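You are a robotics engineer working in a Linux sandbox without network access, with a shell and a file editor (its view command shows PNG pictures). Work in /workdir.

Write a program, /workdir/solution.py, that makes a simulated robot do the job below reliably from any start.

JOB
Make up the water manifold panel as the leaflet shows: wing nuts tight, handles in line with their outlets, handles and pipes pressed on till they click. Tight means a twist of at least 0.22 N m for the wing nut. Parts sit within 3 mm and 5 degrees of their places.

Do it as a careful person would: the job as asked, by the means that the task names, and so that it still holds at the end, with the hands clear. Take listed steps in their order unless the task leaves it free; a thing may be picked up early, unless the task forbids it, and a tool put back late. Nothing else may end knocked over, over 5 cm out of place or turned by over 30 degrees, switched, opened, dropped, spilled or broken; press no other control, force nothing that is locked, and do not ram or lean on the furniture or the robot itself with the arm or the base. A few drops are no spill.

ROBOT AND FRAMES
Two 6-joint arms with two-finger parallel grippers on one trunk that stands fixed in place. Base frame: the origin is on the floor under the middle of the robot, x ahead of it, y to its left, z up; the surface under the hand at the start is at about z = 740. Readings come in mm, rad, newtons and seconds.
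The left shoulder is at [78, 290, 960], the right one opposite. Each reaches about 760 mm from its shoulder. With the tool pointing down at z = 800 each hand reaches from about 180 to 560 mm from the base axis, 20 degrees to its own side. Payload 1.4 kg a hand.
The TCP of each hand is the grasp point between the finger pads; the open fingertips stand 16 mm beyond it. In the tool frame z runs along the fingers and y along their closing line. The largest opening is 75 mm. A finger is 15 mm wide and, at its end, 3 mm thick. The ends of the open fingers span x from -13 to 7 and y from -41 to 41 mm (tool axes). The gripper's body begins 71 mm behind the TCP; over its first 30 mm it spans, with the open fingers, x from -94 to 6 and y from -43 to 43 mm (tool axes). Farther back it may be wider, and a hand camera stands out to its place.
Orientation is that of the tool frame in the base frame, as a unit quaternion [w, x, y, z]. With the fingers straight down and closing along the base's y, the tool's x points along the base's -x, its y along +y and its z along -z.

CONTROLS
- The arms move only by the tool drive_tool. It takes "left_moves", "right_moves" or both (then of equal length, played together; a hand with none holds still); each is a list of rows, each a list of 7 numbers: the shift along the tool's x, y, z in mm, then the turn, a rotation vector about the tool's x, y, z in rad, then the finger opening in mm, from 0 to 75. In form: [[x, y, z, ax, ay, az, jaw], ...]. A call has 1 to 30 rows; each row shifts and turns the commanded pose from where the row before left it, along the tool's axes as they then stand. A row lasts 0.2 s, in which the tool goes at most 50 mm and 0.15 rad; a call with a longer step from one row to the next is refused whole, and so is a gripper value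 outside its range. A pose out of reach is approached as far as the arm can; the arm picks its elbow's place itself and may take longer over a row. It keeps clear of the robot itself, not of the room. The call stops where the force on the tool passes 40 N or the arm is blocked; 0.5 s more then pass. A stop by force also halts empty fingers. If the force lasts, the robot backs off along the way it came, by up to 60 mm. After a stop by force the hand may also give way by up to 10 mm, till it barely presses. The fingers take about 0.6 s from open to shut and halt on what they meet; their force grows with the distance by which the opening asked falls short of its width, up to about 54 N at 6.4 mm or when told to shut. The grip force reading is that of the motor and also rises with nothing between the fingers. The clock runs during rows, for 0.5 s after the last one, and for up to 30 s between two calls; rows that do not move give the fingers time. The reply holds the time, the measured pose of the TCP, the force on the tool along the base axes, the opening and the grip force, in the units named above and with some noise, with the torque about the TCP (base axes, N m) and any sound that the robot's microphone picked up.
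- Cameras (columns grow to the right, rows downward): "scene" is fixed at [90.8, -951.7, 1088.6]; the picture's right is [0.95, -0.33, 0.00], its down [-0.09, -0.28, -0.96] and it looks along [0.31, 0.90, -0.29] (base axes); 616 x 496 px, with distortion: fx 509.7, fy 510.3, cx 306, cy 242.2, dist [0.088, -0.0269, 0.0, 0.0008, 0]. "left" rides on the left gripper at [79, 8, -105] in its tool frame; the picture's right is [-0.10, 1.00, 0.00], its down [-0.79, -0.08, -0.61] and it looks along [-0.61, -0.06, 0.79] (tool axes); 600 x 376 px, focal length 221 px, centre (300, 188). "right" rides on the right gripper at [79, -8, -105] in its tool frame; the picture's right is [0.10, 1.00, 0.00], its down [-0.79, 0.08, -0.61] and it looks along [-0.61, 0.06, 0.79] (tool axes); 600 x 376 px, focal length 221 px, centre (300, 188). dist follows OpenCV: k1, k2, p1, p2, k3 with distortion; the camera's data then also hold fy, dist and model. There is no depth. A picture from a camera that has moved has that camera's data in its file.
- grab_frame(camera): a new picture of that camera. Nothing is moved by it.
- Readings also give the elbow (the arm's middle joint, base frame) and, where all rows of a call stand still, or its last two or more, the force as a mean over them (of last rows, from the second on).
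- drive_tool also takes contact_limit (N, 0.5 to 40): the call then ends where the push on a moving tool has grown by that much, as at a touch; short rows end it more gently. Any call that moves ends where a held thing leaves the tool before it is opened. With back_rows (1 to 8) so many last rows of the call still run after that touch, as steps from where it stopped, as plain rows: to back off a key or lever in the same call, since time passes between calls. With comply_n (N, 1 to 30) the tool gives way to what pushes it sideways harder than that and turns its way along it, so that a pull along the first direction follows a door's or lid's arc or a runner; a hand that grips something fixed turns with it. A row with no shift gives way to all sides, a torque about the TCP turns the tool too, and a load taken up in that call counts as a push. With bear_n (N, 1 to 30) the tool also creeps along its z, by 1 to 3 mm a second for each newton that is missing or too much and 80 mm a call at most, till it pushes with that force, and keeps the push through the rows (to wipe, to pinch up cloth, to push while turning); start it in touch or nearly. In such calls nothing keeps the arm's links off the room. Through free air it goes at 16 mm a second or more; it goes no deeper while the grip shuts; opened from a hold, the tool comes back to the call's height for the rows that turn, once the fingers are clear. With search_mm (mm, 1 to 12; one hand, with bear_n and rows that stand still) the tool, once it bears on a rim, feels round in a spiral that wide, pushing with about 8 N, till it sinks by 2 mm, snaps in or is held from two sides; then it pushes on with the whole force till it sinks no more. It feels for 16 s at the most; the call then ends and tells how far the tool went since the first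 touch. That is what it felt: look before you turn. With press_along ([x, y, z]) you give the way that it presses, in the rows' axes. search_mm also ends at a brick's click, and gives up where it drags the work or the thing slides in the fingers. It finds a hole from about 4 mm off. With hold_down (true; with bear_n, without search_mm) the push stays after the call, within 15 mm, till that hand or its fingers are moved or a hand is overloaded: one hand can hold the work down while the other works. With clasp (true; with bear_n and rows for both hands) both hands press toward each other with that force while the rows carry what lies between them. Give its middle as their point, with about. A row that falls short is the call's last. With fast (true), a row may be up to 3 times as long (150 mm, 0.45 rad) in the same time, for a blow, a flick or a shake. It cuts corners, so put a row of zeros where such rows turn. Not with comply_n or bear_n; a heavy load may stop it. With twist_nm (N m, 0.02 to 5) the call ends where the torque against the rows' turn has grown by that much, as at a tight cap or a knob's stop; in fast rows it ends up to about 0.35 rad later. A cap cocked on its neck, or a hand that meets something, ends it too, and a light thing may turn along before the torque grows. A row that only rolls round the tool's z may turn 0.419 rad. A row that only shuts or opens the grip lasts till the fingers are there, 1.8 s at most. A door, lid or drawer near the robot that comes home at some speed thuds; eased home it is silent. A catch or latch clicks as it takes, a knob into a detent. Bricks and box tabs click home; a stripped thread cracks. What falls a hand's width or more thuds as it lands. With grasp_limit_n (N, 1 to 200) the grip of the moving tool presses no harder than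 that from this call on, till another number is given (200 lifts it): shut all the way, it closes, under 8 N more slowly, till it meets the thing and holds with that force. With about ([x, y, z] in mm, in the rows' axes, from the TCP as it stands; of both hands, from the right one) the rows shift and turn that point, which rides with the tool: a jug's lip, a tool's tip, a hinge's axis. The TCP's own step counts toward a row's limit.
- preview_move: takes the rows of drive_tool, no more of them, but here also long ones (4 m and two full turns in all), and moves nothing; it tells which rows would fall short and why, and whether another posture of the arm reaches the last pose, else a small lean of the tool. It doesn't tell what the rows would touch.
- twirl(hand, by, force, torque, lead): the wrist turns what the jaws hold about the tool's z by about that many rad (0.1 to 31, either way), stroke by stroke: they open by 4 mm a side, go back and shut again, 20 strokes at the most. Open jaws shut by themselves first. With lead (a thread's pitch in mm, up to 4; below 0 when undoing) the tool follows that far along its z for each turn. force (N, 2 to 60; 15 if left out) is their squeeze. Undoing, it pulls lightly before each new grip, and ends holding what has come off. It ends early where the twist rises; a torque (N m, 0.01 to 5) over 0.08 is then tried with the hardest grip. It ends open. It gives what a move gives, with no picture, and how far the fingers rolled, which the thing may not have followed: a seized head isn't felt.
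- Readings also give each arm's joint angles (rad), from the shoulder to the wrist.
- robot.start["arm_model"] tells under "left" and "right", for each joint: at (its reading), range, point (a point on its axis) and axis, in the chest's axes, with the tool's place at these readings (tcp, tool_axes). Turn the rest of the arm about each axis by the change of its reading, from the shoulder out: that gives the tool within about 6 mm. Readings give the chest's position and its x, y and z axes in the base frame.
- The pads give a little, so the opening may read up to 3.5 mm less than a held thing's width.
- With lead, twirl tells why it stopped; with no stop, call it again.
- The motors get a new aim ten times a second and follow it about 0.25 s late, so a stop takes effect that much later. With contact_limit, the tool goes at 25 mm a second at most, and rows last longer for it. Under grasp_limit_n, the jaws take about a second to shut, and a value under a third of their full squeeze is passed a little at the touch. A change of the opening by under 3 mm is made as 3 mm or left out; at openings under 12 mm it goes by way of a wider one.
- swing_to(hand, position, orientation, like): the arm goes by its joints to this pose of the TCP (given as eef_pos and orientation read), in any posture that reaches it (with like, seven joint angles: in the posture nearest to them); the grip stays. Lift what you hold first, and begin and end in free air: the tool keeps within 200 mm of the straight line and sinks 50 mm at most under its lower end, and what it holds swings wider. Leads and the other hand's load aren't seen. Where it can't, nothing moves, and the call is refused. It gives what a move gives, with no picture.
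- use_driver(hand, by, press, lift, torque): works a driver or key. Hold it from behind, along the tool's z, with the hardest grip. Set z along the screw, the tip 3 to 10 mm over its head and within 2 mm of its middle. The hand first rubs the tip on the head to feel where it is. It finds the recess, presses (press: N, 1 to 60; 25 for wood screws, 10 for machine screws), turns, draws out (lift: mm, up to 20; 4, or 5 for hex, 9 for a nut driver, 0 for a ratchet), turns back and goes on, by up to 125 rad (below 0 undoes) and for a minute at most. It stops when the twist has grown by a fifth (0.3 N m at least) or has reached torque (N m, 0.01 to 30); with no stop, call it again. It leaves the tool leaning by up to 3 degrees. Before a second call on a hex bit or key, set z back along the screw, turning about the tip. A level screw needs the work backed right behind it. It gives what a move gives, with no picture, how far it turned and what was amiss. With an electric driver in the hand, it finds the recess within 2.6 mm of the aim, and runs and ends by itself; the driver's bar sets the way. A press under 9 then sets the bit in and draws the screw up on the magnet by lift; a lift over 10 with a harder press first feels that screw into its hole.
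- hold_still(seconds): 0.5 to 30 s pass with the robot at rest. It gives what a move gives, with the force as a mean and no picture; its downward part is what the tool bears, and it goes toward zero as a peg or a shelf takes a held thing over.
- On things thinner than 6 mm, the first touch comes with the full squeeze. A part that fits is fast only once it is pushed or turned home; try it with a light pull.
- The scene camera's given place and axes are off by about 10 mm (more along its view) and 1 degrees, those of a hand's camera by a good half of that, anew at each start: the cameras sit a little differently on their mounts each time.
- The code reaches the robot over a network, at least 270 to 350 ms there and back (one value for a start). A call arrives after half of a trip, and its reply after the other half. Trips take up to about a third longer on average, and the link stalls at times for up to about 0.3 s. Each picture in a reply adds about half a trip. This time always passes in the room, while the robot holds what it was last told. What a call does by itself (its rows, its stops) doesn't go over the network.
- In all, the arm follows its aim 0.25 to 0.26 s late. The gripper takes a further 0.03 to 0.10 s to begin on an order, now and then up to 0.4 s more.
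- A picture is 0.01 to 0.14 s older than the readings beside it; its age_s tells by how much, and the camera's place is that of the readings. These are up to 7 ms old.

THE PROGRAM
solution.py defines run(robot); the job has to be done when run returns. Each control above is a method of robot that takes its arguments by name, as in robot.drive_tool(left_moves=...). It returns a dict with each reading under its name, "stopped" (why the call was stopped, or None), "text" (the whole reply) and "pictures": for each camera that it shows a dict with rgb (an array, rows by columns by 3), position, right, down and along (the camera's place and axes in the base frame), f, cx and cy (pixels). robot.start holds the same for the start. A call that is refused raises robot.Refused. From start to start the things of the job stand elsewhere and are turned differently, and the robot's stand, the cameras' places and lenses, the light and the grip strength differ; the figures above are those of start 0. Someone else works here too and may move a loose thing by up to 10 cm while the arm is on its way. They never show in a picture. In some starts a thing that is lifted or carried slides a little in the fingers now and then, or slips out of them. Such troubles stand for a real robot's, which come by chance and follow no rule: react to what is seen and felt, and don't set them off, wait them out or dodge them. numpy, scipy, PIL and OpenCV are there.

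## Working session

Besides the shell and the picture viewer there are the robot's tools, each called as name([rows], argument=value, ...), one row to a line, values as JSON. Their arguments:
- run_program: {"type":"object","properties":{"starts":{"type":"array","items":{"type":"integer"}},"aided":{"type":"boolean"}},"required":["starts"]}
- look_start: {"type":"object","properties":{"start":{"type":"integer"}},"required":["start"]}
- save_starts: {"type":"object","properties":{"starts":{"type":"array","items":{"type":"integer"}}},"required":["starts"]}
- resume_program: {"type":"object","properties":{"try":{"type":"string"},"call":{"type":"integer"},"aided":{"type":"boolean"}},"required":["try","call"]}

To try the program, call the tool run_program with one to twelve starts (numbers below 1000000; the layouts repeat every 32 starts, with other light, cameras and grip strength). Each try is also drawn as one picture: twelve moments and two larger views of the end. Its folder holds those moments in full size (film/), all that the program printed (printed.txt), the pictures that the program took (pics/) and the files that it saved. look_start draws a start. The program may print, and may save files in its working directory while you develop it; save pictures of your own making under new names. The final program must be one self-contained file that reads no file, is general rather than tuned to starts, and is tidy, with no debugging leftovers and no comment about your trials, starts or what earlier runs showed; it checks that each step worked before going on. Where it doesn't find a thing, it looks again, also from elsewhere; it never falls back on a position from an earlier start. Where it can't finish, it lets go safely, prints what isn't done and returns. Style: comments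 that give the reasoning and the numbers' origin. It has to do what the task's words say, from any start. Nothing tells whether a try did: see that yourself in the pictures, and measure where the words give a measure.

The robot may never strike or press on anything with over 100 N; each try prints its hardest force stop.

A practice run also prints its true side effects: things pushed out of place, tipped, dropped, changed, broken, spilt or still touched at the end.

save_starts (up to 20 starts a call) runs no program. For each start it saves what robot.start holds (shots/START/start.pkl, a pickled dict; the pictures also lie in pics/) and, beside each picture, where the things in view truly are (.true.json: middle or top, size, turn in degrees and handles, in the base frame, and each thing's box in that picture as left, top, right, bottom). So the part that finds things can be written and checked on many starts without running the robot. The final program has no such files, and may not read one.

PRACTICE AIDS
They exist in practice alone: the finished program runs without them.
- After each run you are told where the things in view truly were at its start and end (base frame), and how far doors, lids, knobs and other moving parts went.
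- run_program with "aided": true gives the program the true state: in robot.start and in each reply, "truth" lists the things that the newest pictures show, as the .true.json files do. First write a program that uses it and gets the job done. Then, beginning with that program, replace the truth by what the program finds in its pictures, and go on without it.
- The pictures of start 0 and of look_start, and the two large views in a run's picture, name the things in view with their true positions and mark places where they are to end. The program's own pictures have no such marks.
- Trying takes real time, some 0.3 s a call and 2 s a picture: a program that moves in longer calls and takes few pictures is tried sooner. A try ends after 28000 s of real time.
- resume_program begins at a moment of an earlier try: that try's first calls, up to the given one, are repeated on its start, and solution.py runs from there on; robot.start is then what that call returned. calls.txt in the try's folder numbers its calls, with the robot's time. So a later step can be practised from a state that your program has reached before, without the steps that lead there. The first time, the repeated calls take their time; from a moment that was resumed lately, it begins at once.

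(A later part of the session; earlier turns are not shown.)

```bash
cd /workdir; cat src/hands.py src/job.py
```

```text
# ---------------------------------------------------------------- handling

class Hands(Lookout):
    """Takes parts up, turns them by setting them down, and offers them to their seats."""

    def spots(self, part):
        """Free places on the mat to set a part down: one handy for each arm, and one that both reach."""
        relief = self.relief(but=[part])
        level = (abs(relief.height - self.tray.T[2, 3]) < 3).astype('u1')
        p = carry(self.tray.T, np.mgrid[-150:151:10, -380:381:10, 0:1].reshape(3, -1).T)
        free = cv2.distanceTransform(level, cv2.DIST_L2, 3).ravel()[relief.cells(p)] - part.shape.radius
        far = np.array([np.linalg.norm((p - arm.chain.point[0])[:, :2], axis=1) for arm in self.arms])
        spots = []
        for awkward in (*abs(far - 360), far.max(0) - 400):   # 360 mm out, the hand can lean every way
            cost = awkward / 100 + 20 / free.clip(0.01)
            if free.max() > 3 and all(np.linalg.norm(p[cost.argmin()] - spot) > 40 for spot in spots):
                spots.append(p[cost.argmin()])
        return spots

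    def route(self, part, goals, rise, extra=0):
        """Plans the part's way to one of these poses, from which the hand must be able to rise so far."""
        def goal_costs(arm, relief, T, opening):
            return pose_costs(arm, relief, T, opening, rise) + np.reshape(extra, (-1, 1, 1))

        reliefs = {arm: self.relief(arm.other.parked, [part]) for arm in self.arms}
        options = {arm: picks(arm, self.relief(arm.other.parked), reliefs[arm], part) for arm in self.arms}
        route = Route(part, options, reliefs, goals, goal_costs, self.spots(part))
        if route.cost >= NEVER:
            part.misses = 2
            raise Trouble('I find no way to grip the %s and put it in place' % part.name)
        return route

    def roomy(self, T, part, width):
        """The opening that keeps the fingers best clear of a part and of its neighbours, with nothing else between them."""
        relief, openings = self.relief(), np.minimum(width + np.arange(6, 25, 2), 75)
        slack = np.min([relief.slack(np.array([backed(T, way)] * len(openings)), openings) for way in (0, 7, 14, 25)], 0)
        swept = np.minimum.accumulate(self.relief(but=[part]).slack(np.array([T] * len(openings)), openings))
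        return openings[(np.minimum(slack, swept).clip(None, 2) - abs(openings - width - 16) / 100).argmax()]

    def expect(self, thing, view):
        share = view.share(thing)
        if share is not None and share < self.LOST:
            thing.misses = 2
            raise Trouble('the %s is not where I thought' % thing.name)
        return view

    def take(self, route):
        part, arm, planned = route.part, route.arm, route.part.T
        width = part.kind.width[route.way]
        self.park(arm.other)
        arm.jaw = self.roomy(part.T @ route.pick, part, width)
        arm.go(backed(part.T @ route.pick, 35), self.relief(arm.other.column))
        part.loosen(part.doubt(0.02, 0.01, 0.7, 0.3))
        for back, shake in (17, 3), (0, 2):
            self.expect(part, self.look(arm, part))
            if np.dot(apart(part.T, planned), (1, part.shape.radius)) > 8:
                raise Trouble('the %s lies otherwise than I planned for' % part.name)
            arm.settle(backed(part.T @ route.pick, back), shake)
        # The jaws centre the part and square it to their pads; the rest of its pose stays as it was.
        off = inv(arm.T) @ part.T @ route.grip
        step = np.r_[rotvec(off[:3, :3]), off[:3, 3]] * [0, 1, 0, 1, 0, 1]
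        arm.grip(0)
        if not -4 < arm.opening - width < 2:   # the pads give by up to 3.5 mm
            part.misses = 2
            raise Trouble('the grip on the %s reads %.1f mm' % (part.name, arm.opening))
        A, part.home = adjoint(route.hold), inv(self.tray.T) @ part.T @ route.grip @ inv(route.hold)
        part.put(arm.T @ nudge(step) @ inv(route.hold), A @ np.diag(np.array([0.025, 0.025, 0.04, 0.7, 0.4, 0.7]) ** 2) @ A.T, arm)
        part.loosen(spread(Z, 0.08 * (part.shape.radius < 30), 0, 0, 0))   # the pads don't square a round hub
        part.width = width
        arm.hold(part)
        arm.line(moved(arm.T, 34 * UP), 8, 2)   # the pipes stand 20 mm deep in their blocks
        self.expect(part, self.look(arm))

    def over(self, arm, place, height):
        """The tool's pose that has the held part so high over a place."""
        T = moved(place @ inv(arm.held.local), height * UP)
        if arm.room(T) < -0.03:
            raise Trouble('the %s has turned in the fingers too far to be put in place' % arm.held.name)
        return T

    def let_go(self, arm, place, carrier, *doubt):
        """Opens, backs off and looks how the part has come to lie; it should be about at that place."""
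        part = arm.held
        arm.relax()
        part.lay(place, carrier, *doubt)
        arm.hold(None)
        arm.grip(self.roomy(arm.T, part, part.width))
        arm.loosen(1)
        arm.line(backed(arm.T, 35), 9, 3)
        self.expect(part, self.look(arm, part))

    def set_down(self, arm, target, settled):
        """Puts the held part down; both poses are in the tray's axes."""
        arm.go(self.over(arm, self.tray.T @ target, 22), self.relief(arm.other.column))
        self.expect(arm.held, self.look(arm))
        arm.settle(self.over(arm, self.tray.T @ target, 0), 1.7)
        self.let_go(arm, self.tray.T @ settled, self.tray, 0.1, 0.02, 2.5, 0.5)

    def bring(self, part, seats, rise):
        """Gets the part into a hand that can put it on one of these seats; returns that arm and seat."""
        for _ in range(6):
            self.review(part)
            route = self.route(part, self.panel.T @ np.array(seats), rise)
            stop = inv(self.tray.T) @ [route.target, route.settled]
            self.take(route)
            if route.goal is not None:
                return route.arm, seats[route.goal]
            self.set_down(route.arm, *stop)
        raise Trouble('the %s does not stay as I set it down' % part.name)

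    def miss(self, part, seat):
        """How far a part is from its seat: its shift in the panel's axes, its tilt and its turn in degrees."""
        off = inv(self.panel.T @ seat) @ part.T
        turn = np.degrees([np.arccos(min(off[2, 2], 1)), np.arctan2(off[1, 0], off[0, 0])])
        return seat[:3, :3] @ off[:3, 3], *turn

    def offer(self, arm, seat, mouth):
        """Holds the part in line with its seat, 5 mm over the height at which they would first touch."""
        arm.go(self.over(arm, self.panel.T @ seat, mouth + 24), self.relief(arm.other.column))
        self.expect(self.panel, self.expect(arm.held, self.look(arm)))
        arm.settle(self.over(arm, self.panel.T @ seat, mouth + 11))
        self.expect(arm.held, self.look(arm))
        for _ in range(3):
            arm.line_up(self.over(arm, self.panel.T @ seat, mouth + 5))
            self.expect(arm.held, self.look(arm))
            shift, tilt, turn = self.miss(arm.held, seat)
            if np.linalg.norm(shift[:2]) < 1.5 and max(tilt, abs(turn)) < 2:
                break

    def enter(self, arm, seat, mouth, depth):
        """Lowers the part with a light tremor till a picture shows it sunk so deep past the mouth.

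        Where it stays on the rim it is lifted, looked at, and tried a little to another side."""
        part = arm.held
        for peck in range(9):
            aside = spin(UP, 2.4 * peck) @ X * 0.45 * np.sqrt(max(peck - 1, 0) * 2)
            if peck:
                arm.line_up(moved(self.over(arm, self.panel.T @ seat, mouth + 4), aside))
            for down in 4, 7, 10, 13:
                arm.settle(moved(self.over(arm, self.panel.T @ seat, mouth - down), aside), 1.6)
                sunk = mouth - self.miss(part, seat)[0][2]
                if sunk > depth - 0.5 or down - sunk > 5:   # 5 mm of lag lean on it with about 7 N
                    break
            if sunk > depth - 0.5:   # or the hand has sunk alone, as the part gave way in the fingers
                arm.relax()
                arm.loosen(1)
                self.expect(part, self.look(arm))
                shift, tilt, _ = self.miss(part, seat)
                if np.linalg.norm(shift[:2]) < 5 and mouth - shift[2] > depth - 1.8 and tilt < 12:   # beside it would be 8 mm
                    return
            arm.settle(self.over(arm, self.panel.T @ seat, mouth + 6), 1.6)
            arm.loosen(1)
            self.expect(part, self.look(arm))
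        raise Trouble('the %s does not go onto its seat' % part.name)

    def recover(self):
        """Gets the hands clear and empty after a step has gone wrong."""
        for arm in self.arms:
            part = arm.held
            if part is not None and arm.opening < 0.6 * part.width - 2:
                arm.hold(None)
                part.lay(moved(part.T, (self.relief().top(part.middle) + 8 - part.middle[2]) * UP), self.tray, 0.1, 0.1, 2, 2)
                part.misses = 2
            arm.relax()
            arm.loosen(2)
            if arm.clearance(arm.T[None], self.relief())[0] < arm.CLEAR:
                if arm.held is None and arm.jaw == 0:
                    arm.grip(arm.opening + 12)
                arm.line(backed(arm.T, 35) if arm.held is None else moved(arm.T, 35 * UP), 8, 3)
        if self.surveyed and self.panel.misses >= 2:
            self.find_panel_again()
        for arm in self.arms:
            if arm.held is not None:
                self.put_away(arm)

    def put_away(self, arm):
        """Sets the held part down on a free spot or where it lay, feeling for the touch, as I may be wrong about how it is held."""
        part, relief = arm.held, self.relief(arm.other.column)
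        places = (resting_places(part.kind, self.spots(part)).reshape(-1, 1, 4, 4) @ part.kind.same).reshape(-1, 4, 4)
        places = np.array([*places, self.tray.T @ part.home])
        T = eased(places, inv(part.local), part.kind) @ inv(part.local)
        best = (pose_costs(arm, relief, T, part.width + 10, 32) + 9 * (np.arange(len(T)) == len(T) - 1)).argmin()
        arm.go(moved(T[best], 32 * UP), relief)
        arm.settle(moved(T[best], 20 * UP))
        arm.line(moved(T[best], -2 * UP), 3, contact_limit=7)
        with suppress(Trouble):
            self.let_go(arm, places[best], self.tray, 0.1, 0.05, 2.5, 1)
        part.misses = 2


# ---------------------------------------------------------------- the job

def seat_at(x, y, z):
    return pose(None, [x, y, z])


class Job(Hands):
    """The leaflet's steps. A part counts as fitted, and gets its seat, only once a picture shows it there."""
    SIDE = {RED: 1, BLUE: -1}   # each manifold's outlets rest on the strip of its colour
    THREAD_Z = 58               # a nut slips this low over the stud's plain tip, by the pictures
    SNUG_Z = BAR_Z + 12.8       # and meets the bar here
    NUT_CLEAR = 50              # the opening that leaves 6 mm beside the wings' tips
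    TWIST = 0.58                # N m as read: the job's 0.22, up to 0.15 of the wrist's friction, and 0.2 to be sure

    def free(self, seats, part):
        """Those of the seats on which no other part of its kind is."""
        taken = [carry(inv(self.panel.T), other.middle[None])[0] for other in self.parts
                 if other.kind is part.kind and other is not part and other.local is not None]
        return [seat for seat in seats if all(np.linalg.norm((seat[:3, 3] - p)[:2]) > 15 for p in taken)]

    def check(self, part, seat, shift, height, tilt, turn):
        """Demands that the part lies within these limits of its seat; a doubt is settled from two more sides."""
        for last in False, True:
            off, *angles = self.miss(part, seat)
            if np.linalg.norm(off[:2]) < shift and abs(off[2]) < height and (np.abs(angles) < (tilt, turn)).all() and not part.misses:
                part.seat = seat
                return
            if not last:
                part.loosen(part.doubt(0.03, 0.03, 1, 1))
                self.inspect(part.middle, 30 + part.shape.radius / 2, watch=part)
        raise Trouble('the %s is not right on its seat' % part.name)

    def set_aside(self, part):
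        places = resting_places(part.kind, self.spots(part))
        route = self.route(part, moved(places, 0.5 * UP), 30, 3 * (places[:, 2, 2] < 0.9))
        stop = inv(self.tray.T) @ [route.target, route.settled]
        self.take(route)
        self.set_down(route.arm, *stop)

    def clear_way(self):
        """Moves small parts aside that lie on the panel, or that no hand could reach once it is built up."""
        built = [Ghost(self.manifolds[colour][0].shape, seat_at(side * SEAT_X, 0, SEAT_Z), self.panel) for colour, side in self.SIDE.items()]
        built += [Ghost(self.nuts[0].shape, seat_at(0, y, self.THREAD_Z), self.panel) for y in (STUD_Y, -STUD_Y)]
        manifolds = self.manifolds[RED] + self.manifolds[BLUE]

        def pick_cost(part, but=(), more=()):
            return min(cost for arm in self.arms for cost, _ in picks(
                arm, self.relief(arm.other.parked, but, more), self.relief(arm.other.parked, [part, *but], more), part))

        for part in self.loose():
            outside = (abs(carry(inv(self.panel.T), part.middle[None])[0, :2]) - [130, 135]).max()
            if part not in manifolds and outside < 80:
                self.review(part)
                now = pick_cost(part)
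                if now < NEVER and (outside < 0 or pick_cost(part, manifolds, built) > now + 3):
                    self.set_aside(part)

    def fit_manifold(self, part):
        self.clear_way()
        # 8 mm over its seat the round body is still 2 mm clear of the saddles' posts.
        arm, seat = self.bring(part, [seat_at(self.SIDE[part.colour] * SEAT_X, 0, SEAT_Z)], 40)
        self.offer(arm, seat, 8)
        self.enter(arm, seat, 8, 7.3)
        self.let_go(arm, self.panel.T @ seat, self.panel, 0.01, 0.015, 1, 1)
        self.check(part, seat, 2.3, 1.2, 1.8, 2)

    def fit_bar(self, part):
        mouth = STUD_TOP - BAR_Z
        arm, seat = self.bring(part, self.free([seat_at(0, y, BAR_Z) for y in (STUD_Y, -STUD_Y)], part), mouth + 24)
        self.offer(arm, seat, mouth)
        self.enter(arm, seat, mouth, 8)
        # Its hole has 1 mm of play. It keeps inward till it is below the fence's top, 7.5 mm
        # up, then outward to pass the manifolds' collars, which stand 3.9 mm above the seat.
        for height, outward in (4.5, -1.5), (-1.5, 2.5):
            place = self.panel.T @ moved(seat, outward * np.sign(seat[1, 3]) * Y)
            arm.settle(self.over(arm, place, height), 1.3)
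        self.let_go(arm, self.panel.T @ seat, self.panel, 0.02, 0.04, 0.7, 1.2)
        self.check(part, seat, 2, 1.3, 2.3, 4)

    def start_nut(self, part):
        mouth = STUD_TOP - self.THREAD_Z
        studs = self.free([seat_at(0, y, self.THREAD_Z) for y in (STUD_Y, -STUD_Y)], part)
        arm, seat = self.bring(part, [stud @ pose(spin(Z, a)) for stud in studs for a in np.radians(range(0, 180, 15))], mouth + 24)
        self.offer(arm, seat, mouth)
        self.enter(arm, seat, mouth, 4.8)
        self.let_go(arm, self.panel.T @ seat, self.panel, 0.15, 0.03, 0.5, 1.2)
        self.check(part, seat, 2, 4, 10, 180)

    def on_stud(self, nut, turn=0):
        """The nut's pose, set true on its stud and turned clockwise so far along the thread of 1 mm pitch."""
        L = inv(self.panel.T) @ nut.T
        return self.panel.T @ pose(spin(Z, np.arctan2(L[1, 0], L[0, 0]) - turn), [*nut.seat[:2, 3], L[2, 3] - turn / 2 / np.pi])

    def to_go(self, nut):
        return (inv(self.panel.T) @ nut.T)[2, 3] - self.SNUG_Z

    def plan_stroke(self, nut, snug):
        """The arm, the grip and the turns of the longest stroke about the stud, leaning if it is far."""
        turns, kind, plans = np.arange(25) * 0.135, nut.kind, []
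        T = np.array([self.on_stud(nut, turn) for turn in turns])[:, None, None] @ kind.grips
        for arm in self.arms:
            costs = pose_costs(arm, self.relief(arm.other.parked, [nut]), T, self.NUT_CLEAR, 20).reshape(len(turns), -1)
            able = np.cumprod(costs < NEVER, 0)
            count = able.sum(0)
            worth = turns[1] * count - 0.3 * (costs * able).sum(0) / count.clip(1) - 0.1 * np.repeat(kind.depth - 8, len(kind.same))
            # Under a strong twist the pads slip off the wings' tips, while on the hub the wings catch them.
            worth -= 0.6 * snug * np.repeat(kind.width > 30, len(kind.same)) + 0.3 * (arm is not self.nearest(nut.middle))
            worth -= NEVER * (count < 4)
            k = worth.argmax()
            plans.append((worth[k], arm, k // len(kind.same), kind.grips.reshape(-1, 4, 4)[k], turns[1:count[k]]))
        worth, *plan = max(plans, key=lambda plan: plan[0])
        if worth < -NEVER / 2:
            raise Trouble('no hand can turn the wing nut')
        return plan

    def stroke(self, nut, snug):
        """Turns the nut by one stroke; tells whether the twist ended it.

        The robot's stop only notices a twist that grows, so near the end I turn by 0.3 rad
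        or so at a time, which adds about 0.15 N m, and read the twist myself."""
        for _ in range(3):   # the nut may have lagged behind the last stroke
            arm, way, grip, turns = self.plan_stroke(nut, snug)
            planned = self.on_stud(nut)
            self.park(arm.other)
            arm.jaw = self.NUT_CLEAR
            arm.go(backed(planned @ grip, 20), self.relief(arm.other.column))
            self.expect(nut, self.look(arm, nut, (0.3, 0.02, 0.5, 1), (0, 0.6, -0.6, 1.2, -1.2, 1.6)))
            if apart(self.on_stud(nut), planned)[1] < 0.2:
                break
        else:
            raise Trouble('I am not sure how the wing nut stands')
        arm.settle(self.on_stud(nut) @ grip, 2.5)
        arm.grip(0)
        if not -4 < arm.opening - nut.kind.width[way] < 2:
            raise Trouble('the grip on the wing nut reads %.1f mm' % arm.opening)
        start, hold = arm.T, inv(self.on_stud(nut)) @ arm.T
        curve, twist, stopped = [self.on_stud(nut, turn) @ hold for turn in turns], 0, None
        while curve and twist < self.TWIST and not stopped:
            count = len(curve) if not snug else 3 if twist < 0.3 else 2
            stopped, curve = arm.follow(curve[:count], twist_nm=self.TWIST if snug else 0.45), curve[count:]
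            twist = arm.reply[arm.hand + '_ft_torque'][2]
        turned = (0.5 - rotvec(arm.T[:3, :3] @ start[:3, :3].T)[2]) % (2 * np.pi) - 0.5
        nut.lay(self.on_stud(nut, turned), self.panel, 0.1, 0.01, 0.3, 0.4)
        self.panel.loosen(spread(Z, 0.004, 0, 0.7, 0))
        arm.relax()
        arm.grip(self.NUT_CLEAR)
        arm.loosen(1)
        arm.line(backed(arm.T, 28), 9)
        return twist >= self.TWIST or 'torque' in str(stopped)

    def tighten(self, nut):
        """It is tight when it bears the full twist and lies on the bar."""
        for _ in range(45):
            if nut.stalls == 3:   # each further one would add to the strain on the thread
                raise Trouble('the wing nut jams above the bar')
            snug = nut.stalls > 0 or self.to_go(nut) < 1.8   # a stroke goes 0.5 mm, and I see its height to about 1
            nut.stalls = nut.stalls + 1 if self.stroke(nut, snug) else 0
            if snug and nut.stalls and self.to_go(nut) < 0.5 + nut.stalls:
                nut.tight = True
                return
        raise Trouble('the wing nut does not get tight')

    def fit_nut(self, nut):
        if nut.seat is not None and nut.misses >= 2:
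            seat, nut.seat = nut.seat, None
            self.locate(nut)
            self.check(nut, seat, 2, 8, 10, 180)
        if nut.seat is None:
            self.start_nut(nut)
        self.tighten(nut)

    def start_on(self, part, x, z, mouth):
        """Sets a part loosely on a branch of the manifold of its colour."""
        seats = [seat_at(self.SIDE[part.colour] * (SEAT_X + x), y, SEAT_Z + z) for y in BRANCHES]
        arm, seat = self.bring(part, self.free(seats, part), mouth + 24)
        self.offer(arm, seat, mouth)
        arm.sounds = ''
        self.enter(arm, seat, mouth, 4)
        return arm, seat

    def press_home(self, arm, seat, turn):
        """Presses the held part straight down in steps of about 7 N till it clicks; it may end turned so far."""
        part = arm.held
        for _ in range(16):
            room = 35 - arm.push   # at 40 N the robot would back off and pull the part out again
            if 'snap' in arm.sounds or room < 2 or arm.drive([moved(arm.aim, -min(room / arm.STIFF, 5) * UP)], 3):
                break
        self.panel.loosen(spread(Z, 0.004, 0, 0.7, 0))
        self.let_go(arm, self.panel.T @ seat, self.panel, 0.08, 0.015, 0.5, 1.2)
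        if 'snap' not in arm.sounds:
            raise Trouble('the %s has not clicked' % part.name)
        self.check(part, seat, 3, 3, 5, turn)

    def fit_handle(self, part):
        """Once clicked it can't be turned, so it is pressed only when it is gripped and seen from above, and in line."""
        stem = STEM_X, STEM_FOOT, STEM_TOP - STEM_FOOT
        arm, seat = self.start_on(part, *stem)
        if lean_of(arm.T) > 0.72 or unit(arm.camera[:3, 3] - part.middle)[2] < 0.45:   # the stem keeps it upright meanwhile
            self.let_go(arm, self.panel.T @ moved(seat, 2 * UP), self.panel, 0.15, 0.03, 0.7, 1.5)
            arm, seat = self.start_on(part, *stem)
        for _ in range(5):
            shift, _, turn = self.miss(part, seat)
            if abs(turn) < 1.6:
                return self.press_home(arm, seat, 4.2)
            arm.settle(self.over(arm, self.panel.T @ seat, shift[2]), 1.6)
            arm.loosen(1)
            self.expect(part, self.look(arm))
        raise Trouble('the %s does not come into line' % part.name)

    def fit_pipe(self, part):
        self.press_home(*self.start_on(part, SOCKET_X, SOCKET_TOP - SOCKET_DEPTH, SOCKET_DEPTH), 180)

    def to_do(self):
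        """The first of the leaflet's steps that is not done, and the parts that it still lacks."""
        if not self.surveyed:
            return lambda _: self.survey(), [self.tray]
        far, near = (RED, BLUE) if self.panel.T[0, 0] > 0 else (BLUE, RED)   # in this order, so as not to reach over
        steps = ((self.fit_manifold, self.manifolds[far] + self.manifolds[near]), (self.fit_bar, self.bars), (self.fit_nut, self.nuts),
                 (self.fit_handle, self.handles[far] + self.handles[near]), (self.fit_pipe, self.pipes[far] + self.pipes[near]))
        for step, parts in steps:
            parts = [part for part in parts if part.seat is None or part in self.nuts and not part.tight]
            if parts:
                return step, parts
        return None, []

    def attempt(self, step, *args):
        """Tells whether the step worked; it begins by clearing up if the one before did not."""
        try:
            if self.troubled:
                self.recover()
            step(*args)
            self.troubled = False
        except (Trouble, self.robot.Refused) as trouble:
            print('Trouble:', trouble)
            self.troubled = True
        return not self.troubled

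    def build(self):
        """Works till all is done, or till the parts of a step have given trouble ten times each."""
        troubles = Counter()
        while True:
            step, parts = self.to_do()
            part = min(parts, key=lambda part: troubles[part], default=None)   # taking another first may free it
            if part is None or troubles[part] == 10:
                break
            troubles[part] += not self.attempt(step, part)
        for _ in range(4):
            if all(self.attempt(self.park, arm) for arm in self.arms):
                break


def run(robot):
    job = Job(robot)
    job.build()
    undone = Counter(part.name + ' not fitted' for part in job.parts if part.seat is None)
    undone += Counter('wing nut not tight' for nut in job.nuts if not nut.tight)
    print('Not done: ' + ', '.join('%d x %s' % (n, what) for what, n in undone.items()) if undone else 'The panel is made up.')
```

```bash
cd /workdir; cat src/work.py
```

```text
# ---------------------------------------------------------------- looking

class Part(Thing):
    def __init__(self, world, kind):
        super().__init__(world, kind.name, kind.shape)
        self.kind, self.seat = kind, None   # the seat is set once it is fitted
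        self.width = self.home = None       # as and where it was last gripped
        self.colour = kind.shape.stuff[0]
        self.tight, self.stalls = False, 0  # of a nut: how many strokes in a row the twist has ended

    @property
    def middle(self):
        return carry(self.T, self.shape.middle[None])[0]

    def doubt(self, yaw, tilt, level, height):
        """The covariance of its pose when it may have turned about its middle and shifted."""
        A = adjoint(pose(None, self.shape.middle))
        return A @ spread(self.T[2, :3], yaw, tilt, level, height) @ A.T

    def lay(self, T, carrier, *doubt):
        self.put(T, 0, carrier)
        self.loosen(self.doubt(*doubt))
        self.misses = 0


class Lookout:
    """The robot with all that it knows about the work, and how it comes to know it."""
    SURE, LOST = 0.55, 0.36   # a thing's share of matched edges: it is surely there; it is not
    HIGH = MAT_Z + 125        # the fingers keep above this till all tall things are found

    def __init__(self, robot):
        self.robot, self.world = robot, World()
        self.surveyed = self.troubled = False
        self.arms = left, right = [Arm(self.world, robot, hand) for hand in ('left', 'right')]
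        left.other, right.other = right, left
        for arm in self.arms:   # its own fingers tell how each camera sits
            view = View(arm, robot.start['pictures'][arm.hand])
            arm.set(view.q)
            self.world.fit(view, [arm.fingers], 3, 32)
        self.panel, self.tray = Thing(self.world, 'panel', panel_shape()), Thing(self.world, 'tray', tray_shape())
        self.leaflet = Ghost(leaflet_shape(), pose(None, [190, 0, BENCH_Z - MAT_Z]), self.tray)   # till seen: right behind it

        def several(kind, count):
            return [Part(self.world, kind) for _ in range(count)]

        self.manifolds = {colour: several(manifold_kind(colour), 1) for colour in (RED, BLUE)}
        self.pipes = {colour: several(pipe_kind(colour), 3) for colour in (RED, BLUE)}
        self.handles = {colour: several(handle_kind(colour), 3) for colour in (RED, BLUE)}
        self.bars, self.nuts = several(bar_kind(), 2), several(nut_kind(), 2)
        self.parts = [m for m in self.world.members if isinstance(m, Part)]
        Thing(self.world, 'stand', stand_shape(), 0, rough=True).local = np.eye(4)
        self.blank = self.world.save()

    def standing(self, but=()):
        """All that has been found and is not in a hand."""
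        return [t for t in self.world.things() if not isinstance(t.carrier, Arm) and t not in but]

    def loose(self):
        return [part for part in self.parts if part.seat is None and part.local is not None]

    def relief(self, posts=(), but=(), more=()):
        return Relief(self.standing(but) + [self.leaflet] * (self.tray.local is not None) + list(more), posts)

    def nearest(self, point):
        return min(self.arms, key=lambda arm: np.linalg.norm(point - arm.chain.point[0]))

    def look(self, arm, watch=None, doubt=(0.08, 0.05, 2.5, 1), turns=(0,)):
        """Takes a picture and fits all that is known to it; the watched part may have moved, and turned by one of these angles."""
        world, view = self.world, arm.picture()
        things = self.standing() + [arm.fingers] + [arm.held] * (arm.held is not None)
        ground = [self.panel, self.tray] + [part for part in self.parts if part.seat is not None]
        before, fits = world.save(), []
        # Where the picture and the model disagree, the arm's play has flipped or the panel was shoved.
        for play, shove in ((0, 0), (4, 0), (1, 5)):
            world.restore(before)
            arm.loosen(play)
            self.panel.loosen(spread(Z, shove / 200, 0, shove, 0))
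            view.report = world.fit(view, things)
            share = view.share(*ground)
            fits.append((self.SURE if share is None else share - 0.05 * len(fits), view.report, world.save()))
            if fits[-1][0] >= self.SURE:
                break
        share, view.report, after = max(fits, key=lambda fit: fit[0])
        world.restore(after if share > self.LOST else before)
        if arm.held is not None:   # it may have slid along the pads or turned between them
            A = adjoint(inv(arm.held.local) @ pose(None, [0, 0, 8]))
            self._refit(view, arm.held, A @ np.diag(np.array([0.04, 0.2, 0.06, 3.5, 0.4, 3.5]) ** 2) @ A.T)
        if watch is not None:
            self._refit(view, watch, watch.doubt(*doubt), turns)
        for thing in self.parts + [self.panel]:
            share = view.share(thing)
            if share is not None:
                thing.misses = 0 if share > self.SURE else thing.misses + (share < self.LOST)
        world.even_out(view)
        view.anchor(self.panel if self.tray.local is None else self.tray)
        return view

    def _refit(self, view, part, cov, turns=(0,)):
        """Fits a part that matches poorly again, with more freedom, and keeps that if it is clearly better."""
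        if view.share(part) is None:
            return
        (first, length), saved = view.report[part], self.world.save()
        best = saved
        for turn in turns:
            if view.share(part) < 0.76:   # at its true pose a part mostly matches better than this
                self.world.restore(saved)
                part.local = part.local @ pose(spin(Z, turn))
                part.loosen(cov)
                share, seen = self.world.fit(view, [part], 3).get(part, (0, 0))
                if share > max(first + 0.1, view.share(part)) and seen > max(0.7 * length, 25):
                    view.report[part], best = (share, seen), self.world.save()
        self.world.restore(best)

    def viewpoint(self, arm, target, relief, distance, low, unlike=()):
        """A near pose from which the hand's camera sees the point freely and from a new side."""
        count = 3000
        azimuth, lean, roll, u, v, far = DICE.uniform([-np.pi, 0, -np.pi, -0.3, -0.5, distance[0]],
                                                      [np.pi, 0.75, np.pi, 0.3, -0.25, distance[1]], (count, 6)).T
        R = tool(azimuth, lean, roll)
        seen = carry(arm.lens, unit(np.c_[u, v, np.ones(count)]) * far[:, None])
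        T = poses(R, target - np.einsum('nij,nj->ni', R, seen))
        T = T[T[:, 2, 3] > low + 16]
        T = T[arm.reaches(T, relief) > 0.1]
        eyes = (T @ arm.lens)[:, :3, 3]
        sights = unit(eyes - target)
        cost = np.linalg.norm((arm.chain.ik(T)[0] - arm.q) * [1, 1, 1, 0.5, 0.5, 0.3], axis=1) + 6 * (0.75 - sights[:, 2]).clip(0)
        for sight in unlike:
            cost += 6 * (0.65 - np.linalg.norm(sights - sight, axis=1)).clip(0)
        best = np.argsort(cost)[:300]
        best = best[(arm.clearance(T[best], relief) > arm.CLEAR) & ~relief.hides(eyes[best], target)]
        return T[best[0]] if len(best) else None

    def park(self, arm):
        if abs(arm.q - arm.rest).max() > 0.2:
            arm.go(arm.true(arm.rest), self.relief(), 0)

    def visit(self, arm, target, distance, low, unlike=()):
        """Takes the camera to where it sees the point, from farther off if need be; tells whether it could."""
        self.park(arm.other)
        relief = self.relief(arm.other.column)
        for more in (0, 70, 160):
            T = self.viewpoint(arm, target, relief, np.add(distance, more), low, [unit(v.camera[:3, 3] - target) for v in unlike])
            if T is not None and arm.way_to(arm.reading(T), relief) is not None:
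                arm.go(T, relief)
                return True
        return False

    def inspect(self, target, above, count=2, **how):
        """Looks closely at a point from so many sides, with the fingers at least so far above it."""
        arm, views = self.nearest(target), []
        for _ in range(count):
            if self.visit(arm, target, (165, 200), target[2] + above, views):
                views.append(self.look(arm, **how))
        return views

    def find_panel(self, arm, fresh):
        """Finds the panel by its two strips and looks at it till the arm's errors are known."""
        self.park(arm.other)
        good, tried = [], []
        for turn in range(16):
            if fresh:   # from about 300 mm out the camera sees the bench up to the leaflet; the arm pans till the strips show
                azimuth = -arm.side * (0.65, 1.0, 0.3, 1.3, 0)[turn % 5]
                p = arm.chain.point[0] + spin(UP, azimuth) @ [(330, 270, 360, 300)[turn // 5], 0, 0]
                arm.go(pose(tool(azimuth, 0.05), [p[0], p[1], MAT_Z + 240]), self.relief(arm.other.column))
            elif not self.visit(arm, self.panel.T[:3, 3], (260, 330) if good else (320, 380), self.HIGH, tried[-3:]):
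                continue
            view, saved = arm.picture(), self.world.save()
            strips = find_strips(view)
            if strips and fresh:
                hot, cold = strips
                self.panel.put(pose(spin(UP, np.arctan2(*(hot - cold)[1::-1])), (hot + cold) / 2 - 4 * UP), spread(Z, 0.2, 0.001, 40, 0.1))
            if strips and len(good) < 2:
                pin(self.world, view, self.panel, [[108.2, 0, 4], [-108.2, 0, 4]], strips, 4)
            if strips or good:
                view.report = self.world.fit(view, [self.panel, arm.fingers], 3)
            if (view.share(self.panel) or 0) > 0.5:
                fresh = False
                self.world.even_out(view)
                good.append(view)
            else:
                self.world.restore(saved)
            if not fresh:
                view.anchor(self.panel)
                tried.append(view)
            if len(good) == 4:
                return
        raise Trouble('the %s camera does not find the panel' % arm.hand)

    def track_panel(self, view):
        """Fits the panel and all that is on it from random places within the 10 cm by which it may have been moved."""
        things = [thing for thing in self.standing() if self.panel in (thing, thing.carrier)]
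        self.world.fit(view, [self.tray, view.limb.fingers])
        T, saved = self.panel.T, self.world.save()
        best = self.SURE, saved
        for k in range(60):
            shift = spin(UP, 2.4 * k) @ X * 16 * k ** 0.5   # a sunflower's spiral covers the ground evenly
            self.world.restore(saved)
            self.panel.put(moved(T @ pose(spin(Z, DICE.normal() * min(k / 50, 0.1))), shift), spread(Z, 0.12, 0.002, 16, 0.2))
            view.report = self.world.fit(view, [self.panel], 3, 34)
            if (view.share(self.panel) or 0) > self.LOST:
                view.report = self.world.fit(view, things + [self.tray])
                best = max(best, (view.share(*things) or 0, self.world.save()), key=lambda fit: fit[0])
            if best[0] > 0.7:
                break
        self.world.restore(best[1])
        return best[0] > self.SURE

    def find_panel_again(self):
        arm, views = self.nearest(self.panel.T[:3, 3]), []
        for _ in range(4):
            if self.visit(arm, self.panel.T[:3, 3], (300, 360), self.HIGH + 40, views):
                views.append(arm.picture())
                found = self.track_panel(views[-1])
                views[-1].anchor(self.tray)
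                if found:
                    self.panel.misses = 0
                    return self.inspect(self.panel.T[:3, 3], 130)
        raise Trouble('I do not find the panel again')

    def find_tray(self, arm):
        """The panel lies about in the tray's middle; the mat's rim tells where exactly."""
        T = moved(self.panel.T, (MAT_Z - BOARD_Z) * UP)
        for turn in range(6):
            guess = pose(self.panel.T[:3, :3] @ spin(Z, np.pi * (self.panel.T[0, 0] < 0)), T[:3, 3])
            if self.visit(arm, carry(guess, np.array([[-40 + 15 * turn, arm.side * 230, 0]]))[0], (290, 350), self.HIGH):
                view, saved = arm.picture(), self.world.save()
                self.world.fit(view, [self.panel, arm.fingers])
                self.tray.put(guess, spread(Z, 0.06, 0.001, 15 + 10 * turn, 0.3))
                view.report = self.world.fit(view, [self.tray, self.panel], 4, 50)
                if (view.share(self.tray) or 0) > 0.55:
                    return
                self.world.restore(saved)
        raise Trouble('I do not find the tray')

    def find_leaflet(self, views):
        """The leaflet's foot is where the bench's wood ends behind the tray."""
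        grid = np.mgrid[190:300:3, -150:151:10, 0:1][..., 0].transpose(1, 2, 0) + (BENCH_Z - MAT_Z) * UP
        wood = clues(views, self.standing(), WOOD, carry(self.tray.T, grid)).mean(1)
        self.leaflet.local[0, 3] = grid[np.argmax(wood <= 0.5 * wood.max()), 0, 0] - 3

    def recognise(self, part, views, point, reach):
        """How well the pictures show such a part near the point, its pose there, and whether it leans."""
        search = Search(views, part.kind, point, reach, self.standing([part]))
        if not search.patches:
            return 0, None, False
        T, leans = search.lying(Relief(self.standing([part])))
        return search.share(T) * (0.93 if leans else 1), T, leans

    def accept(self, part, share, T, leans):
        if share > part.kind.least:
            part.lay(T, self.tray, 0.05, 0.1 if leans else 0.015, 1.5, 1.5 if leans else 0.4)
            part.misses = 2 * (leans or share < part.kind.least + 0.08)   # then it wants a closer look
        return share > part.kind.least

    def hunches(self, kind, views, count):
        """The places that most likely hold an unknown part of this kind."""
        places = np.mgrid[-230:250:4, -520:521:4, 0:1][..., 0].transpose(1, 2, 0)
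        grid = carry(self.tray.T, places)
        grid[..., 2] = Relief(self.standing()).top(grid) + min(kind.shape.radius / 3, 20 if kind.mass else 8)
        density = clues(views, self.standing(), kind.pattern.own, grid)
        density[(places[..., 0] > self.leaflet.local[0, 3] - 10) & (abs(places[..., 1]) < 260)] = 0
        density[(abs(places[..., :2]) > [165, 400]).any(2)] *= 0.6   # the room beyond the bench shows there too
        density = cv2.GaussianBlur(density, (0, 0), kind.shape.radius / 11)
        peaks = (density == cv2.dilate(density, np.ones((int(kind.shape.radius / 4) * 2 + 1,) * 2))) & (density > 0.03)
        return grid[peaks][np.argsort(-density[peaks])[:count]]

    def pick_out(self, parts, views):
        """Finds in these pictures those of the parts that are still missing."""
        self.find_pipes(views)
        for kind in dict.fromkeys(part.kind for part in parts if part.local is None):
            missing, found = [part for part in parts if part.kind is kind and part.local is None], []
            for point in self.hunches(kind, views, 2 * len(missing) + 3):
                found.append(self.recognise(missing[0], views, point, 8 + kind.shape.radius / 3))
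                if sum(share > kind.least + 0.1 for share, _, _ in found) == len(missing):
                    break
            for share, T, leans in sorted(found, key=lambda find: -find[0]):
                taken = [part.middle for part in self.parts if part.local is not None]
                if missing and share and all(np.linalg.norm(carry(T, kind.shape.middle[None]) - p) > 14 for p in taken):
                    if self.accept(missing[0], share, T, leans):
                        missing.pop(0)

    def find_pipes(self, views):
        """Which colour of pipe stands in each of the tray's blocks, if any."""
        for x, y in [(x, side * y) for x, y in RACK for side in (1, -1)]:
            T = self.tray.T @ pose(None, [x, y, 0])
            axis = carry(T, np.outer(np.arange(26, 80, 4), UP))
            shares = {colour: clues(views, [self.panel, self.tray], colour, axis).mean() for colour in self.pipes}
            colour = max(shares, key=shares.get)
            missing = [pipe for pipe in self.pipes[colour] if pipe.local is None]
            if missing and shares[colour] > 0.4 and all(np.linalg.norm(part.middle - axis[5]) > 20 for part in self.loose()):
                missing[0].lay(T, self.tray, 0.01, 0.015, 1, 0.3)

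    def stations(self, arm):
        """Points that together show one arm's half of the tray and of the bench round it."""
        places = (150, 60), (30, 240), (90, 370), (-110, 360), (-130, 220), (-150, 70)
        return carry(self.tray.T, np.array([(x, arm.side * y, 0) for x, y in places]))

    def survey(self):
        """Calibrates each arm on the panel and looks over its half of the tray."""
        views = []
        if self.troubled:   # begin afresh, with the other arm
            self.world.restore(self.blank)
            self.arms.reverse()
        for arm in self.arms:
            arm.jaw = 0.0   # shut fingers hide least
            self.find_panel(arm, self.panel.local is None)
            if self.tray.local is None:
                self.find_tray(arm)
            own = []
            for point in self.stations(arm):
                if self.visit(arm, point, (235, 280), self.HIGH, own[-1:]):
                    own.append(self.look(arm))
            views += own
        self.find_leaflet(views)
        self.pick_out(self.parts, views)
        self.surveyed = True

    def confirm(self, part, point):
        """Looks closely for the part at a point; it stays an obstacle there while the hand is near."""
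        views = self.inspect(point, 30 + part.shape.radius / 2)
        part.local = None
        self.find_pipes(views)
        if part.local is None:
            self.accept(part, *self.recognise(part, views, point, 8 + part.shape.radius / 4))
        part.misses = 0
        return views

    def locate(self, part):
        """Finds a part anew: where I last had it, then round that place, then all over the bench."""
        last, views = self.panel.T[:3, 3], []
        if part.local is not None:
            last, views = part.middle, self.confirm(part, part.middle)
        ring = list(np.append(last[:2], MAT_Z) + spin(UP, np.arange(4) * np.pi / 2) @ [70, 0, 0]) * bool(views)
        corners = carry(self.tray.T, np.array([(x, y, 0) for x in (-150, 0, 150) for y in (-400, -170, 170, 400)]))
        rest = sorted([*corners, *self.stations(self.arms[0]), *self.stations(self.arms[1])], key=lambda p: np.linalg.norm(p - last))
        for point in ring + rest:
            if part.local is None and views:
                self.pick_out([part], views[-4:])
                if part.local is not None:
                    views += self.confirm(part, part.middle)
            if part.local is not None:
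                return
            arm = self.nearest(point)
            if self.visit(arm, point, (210, 260), self.HIGH - 20, views[-1:]):
                views.append(self.look(arm))
        raise Trouble('I do not find a %s' % part.name)

    def review(self, wanted):
        """Finds the wanted part if it is missing, and every loose one that is not where I thought."""
        if self.panel.misses >= 2:
            self.find_panel_again()
        for part in [part for part in self.loose() if part.misses >= 2 and part is not wanted]:
            with suppress(Trouble):   # it is sought again when its turn comes
                self.locate(part)
        if wanted.local is None or wanted.misses >= 2:
            self.locate(wanted)
```

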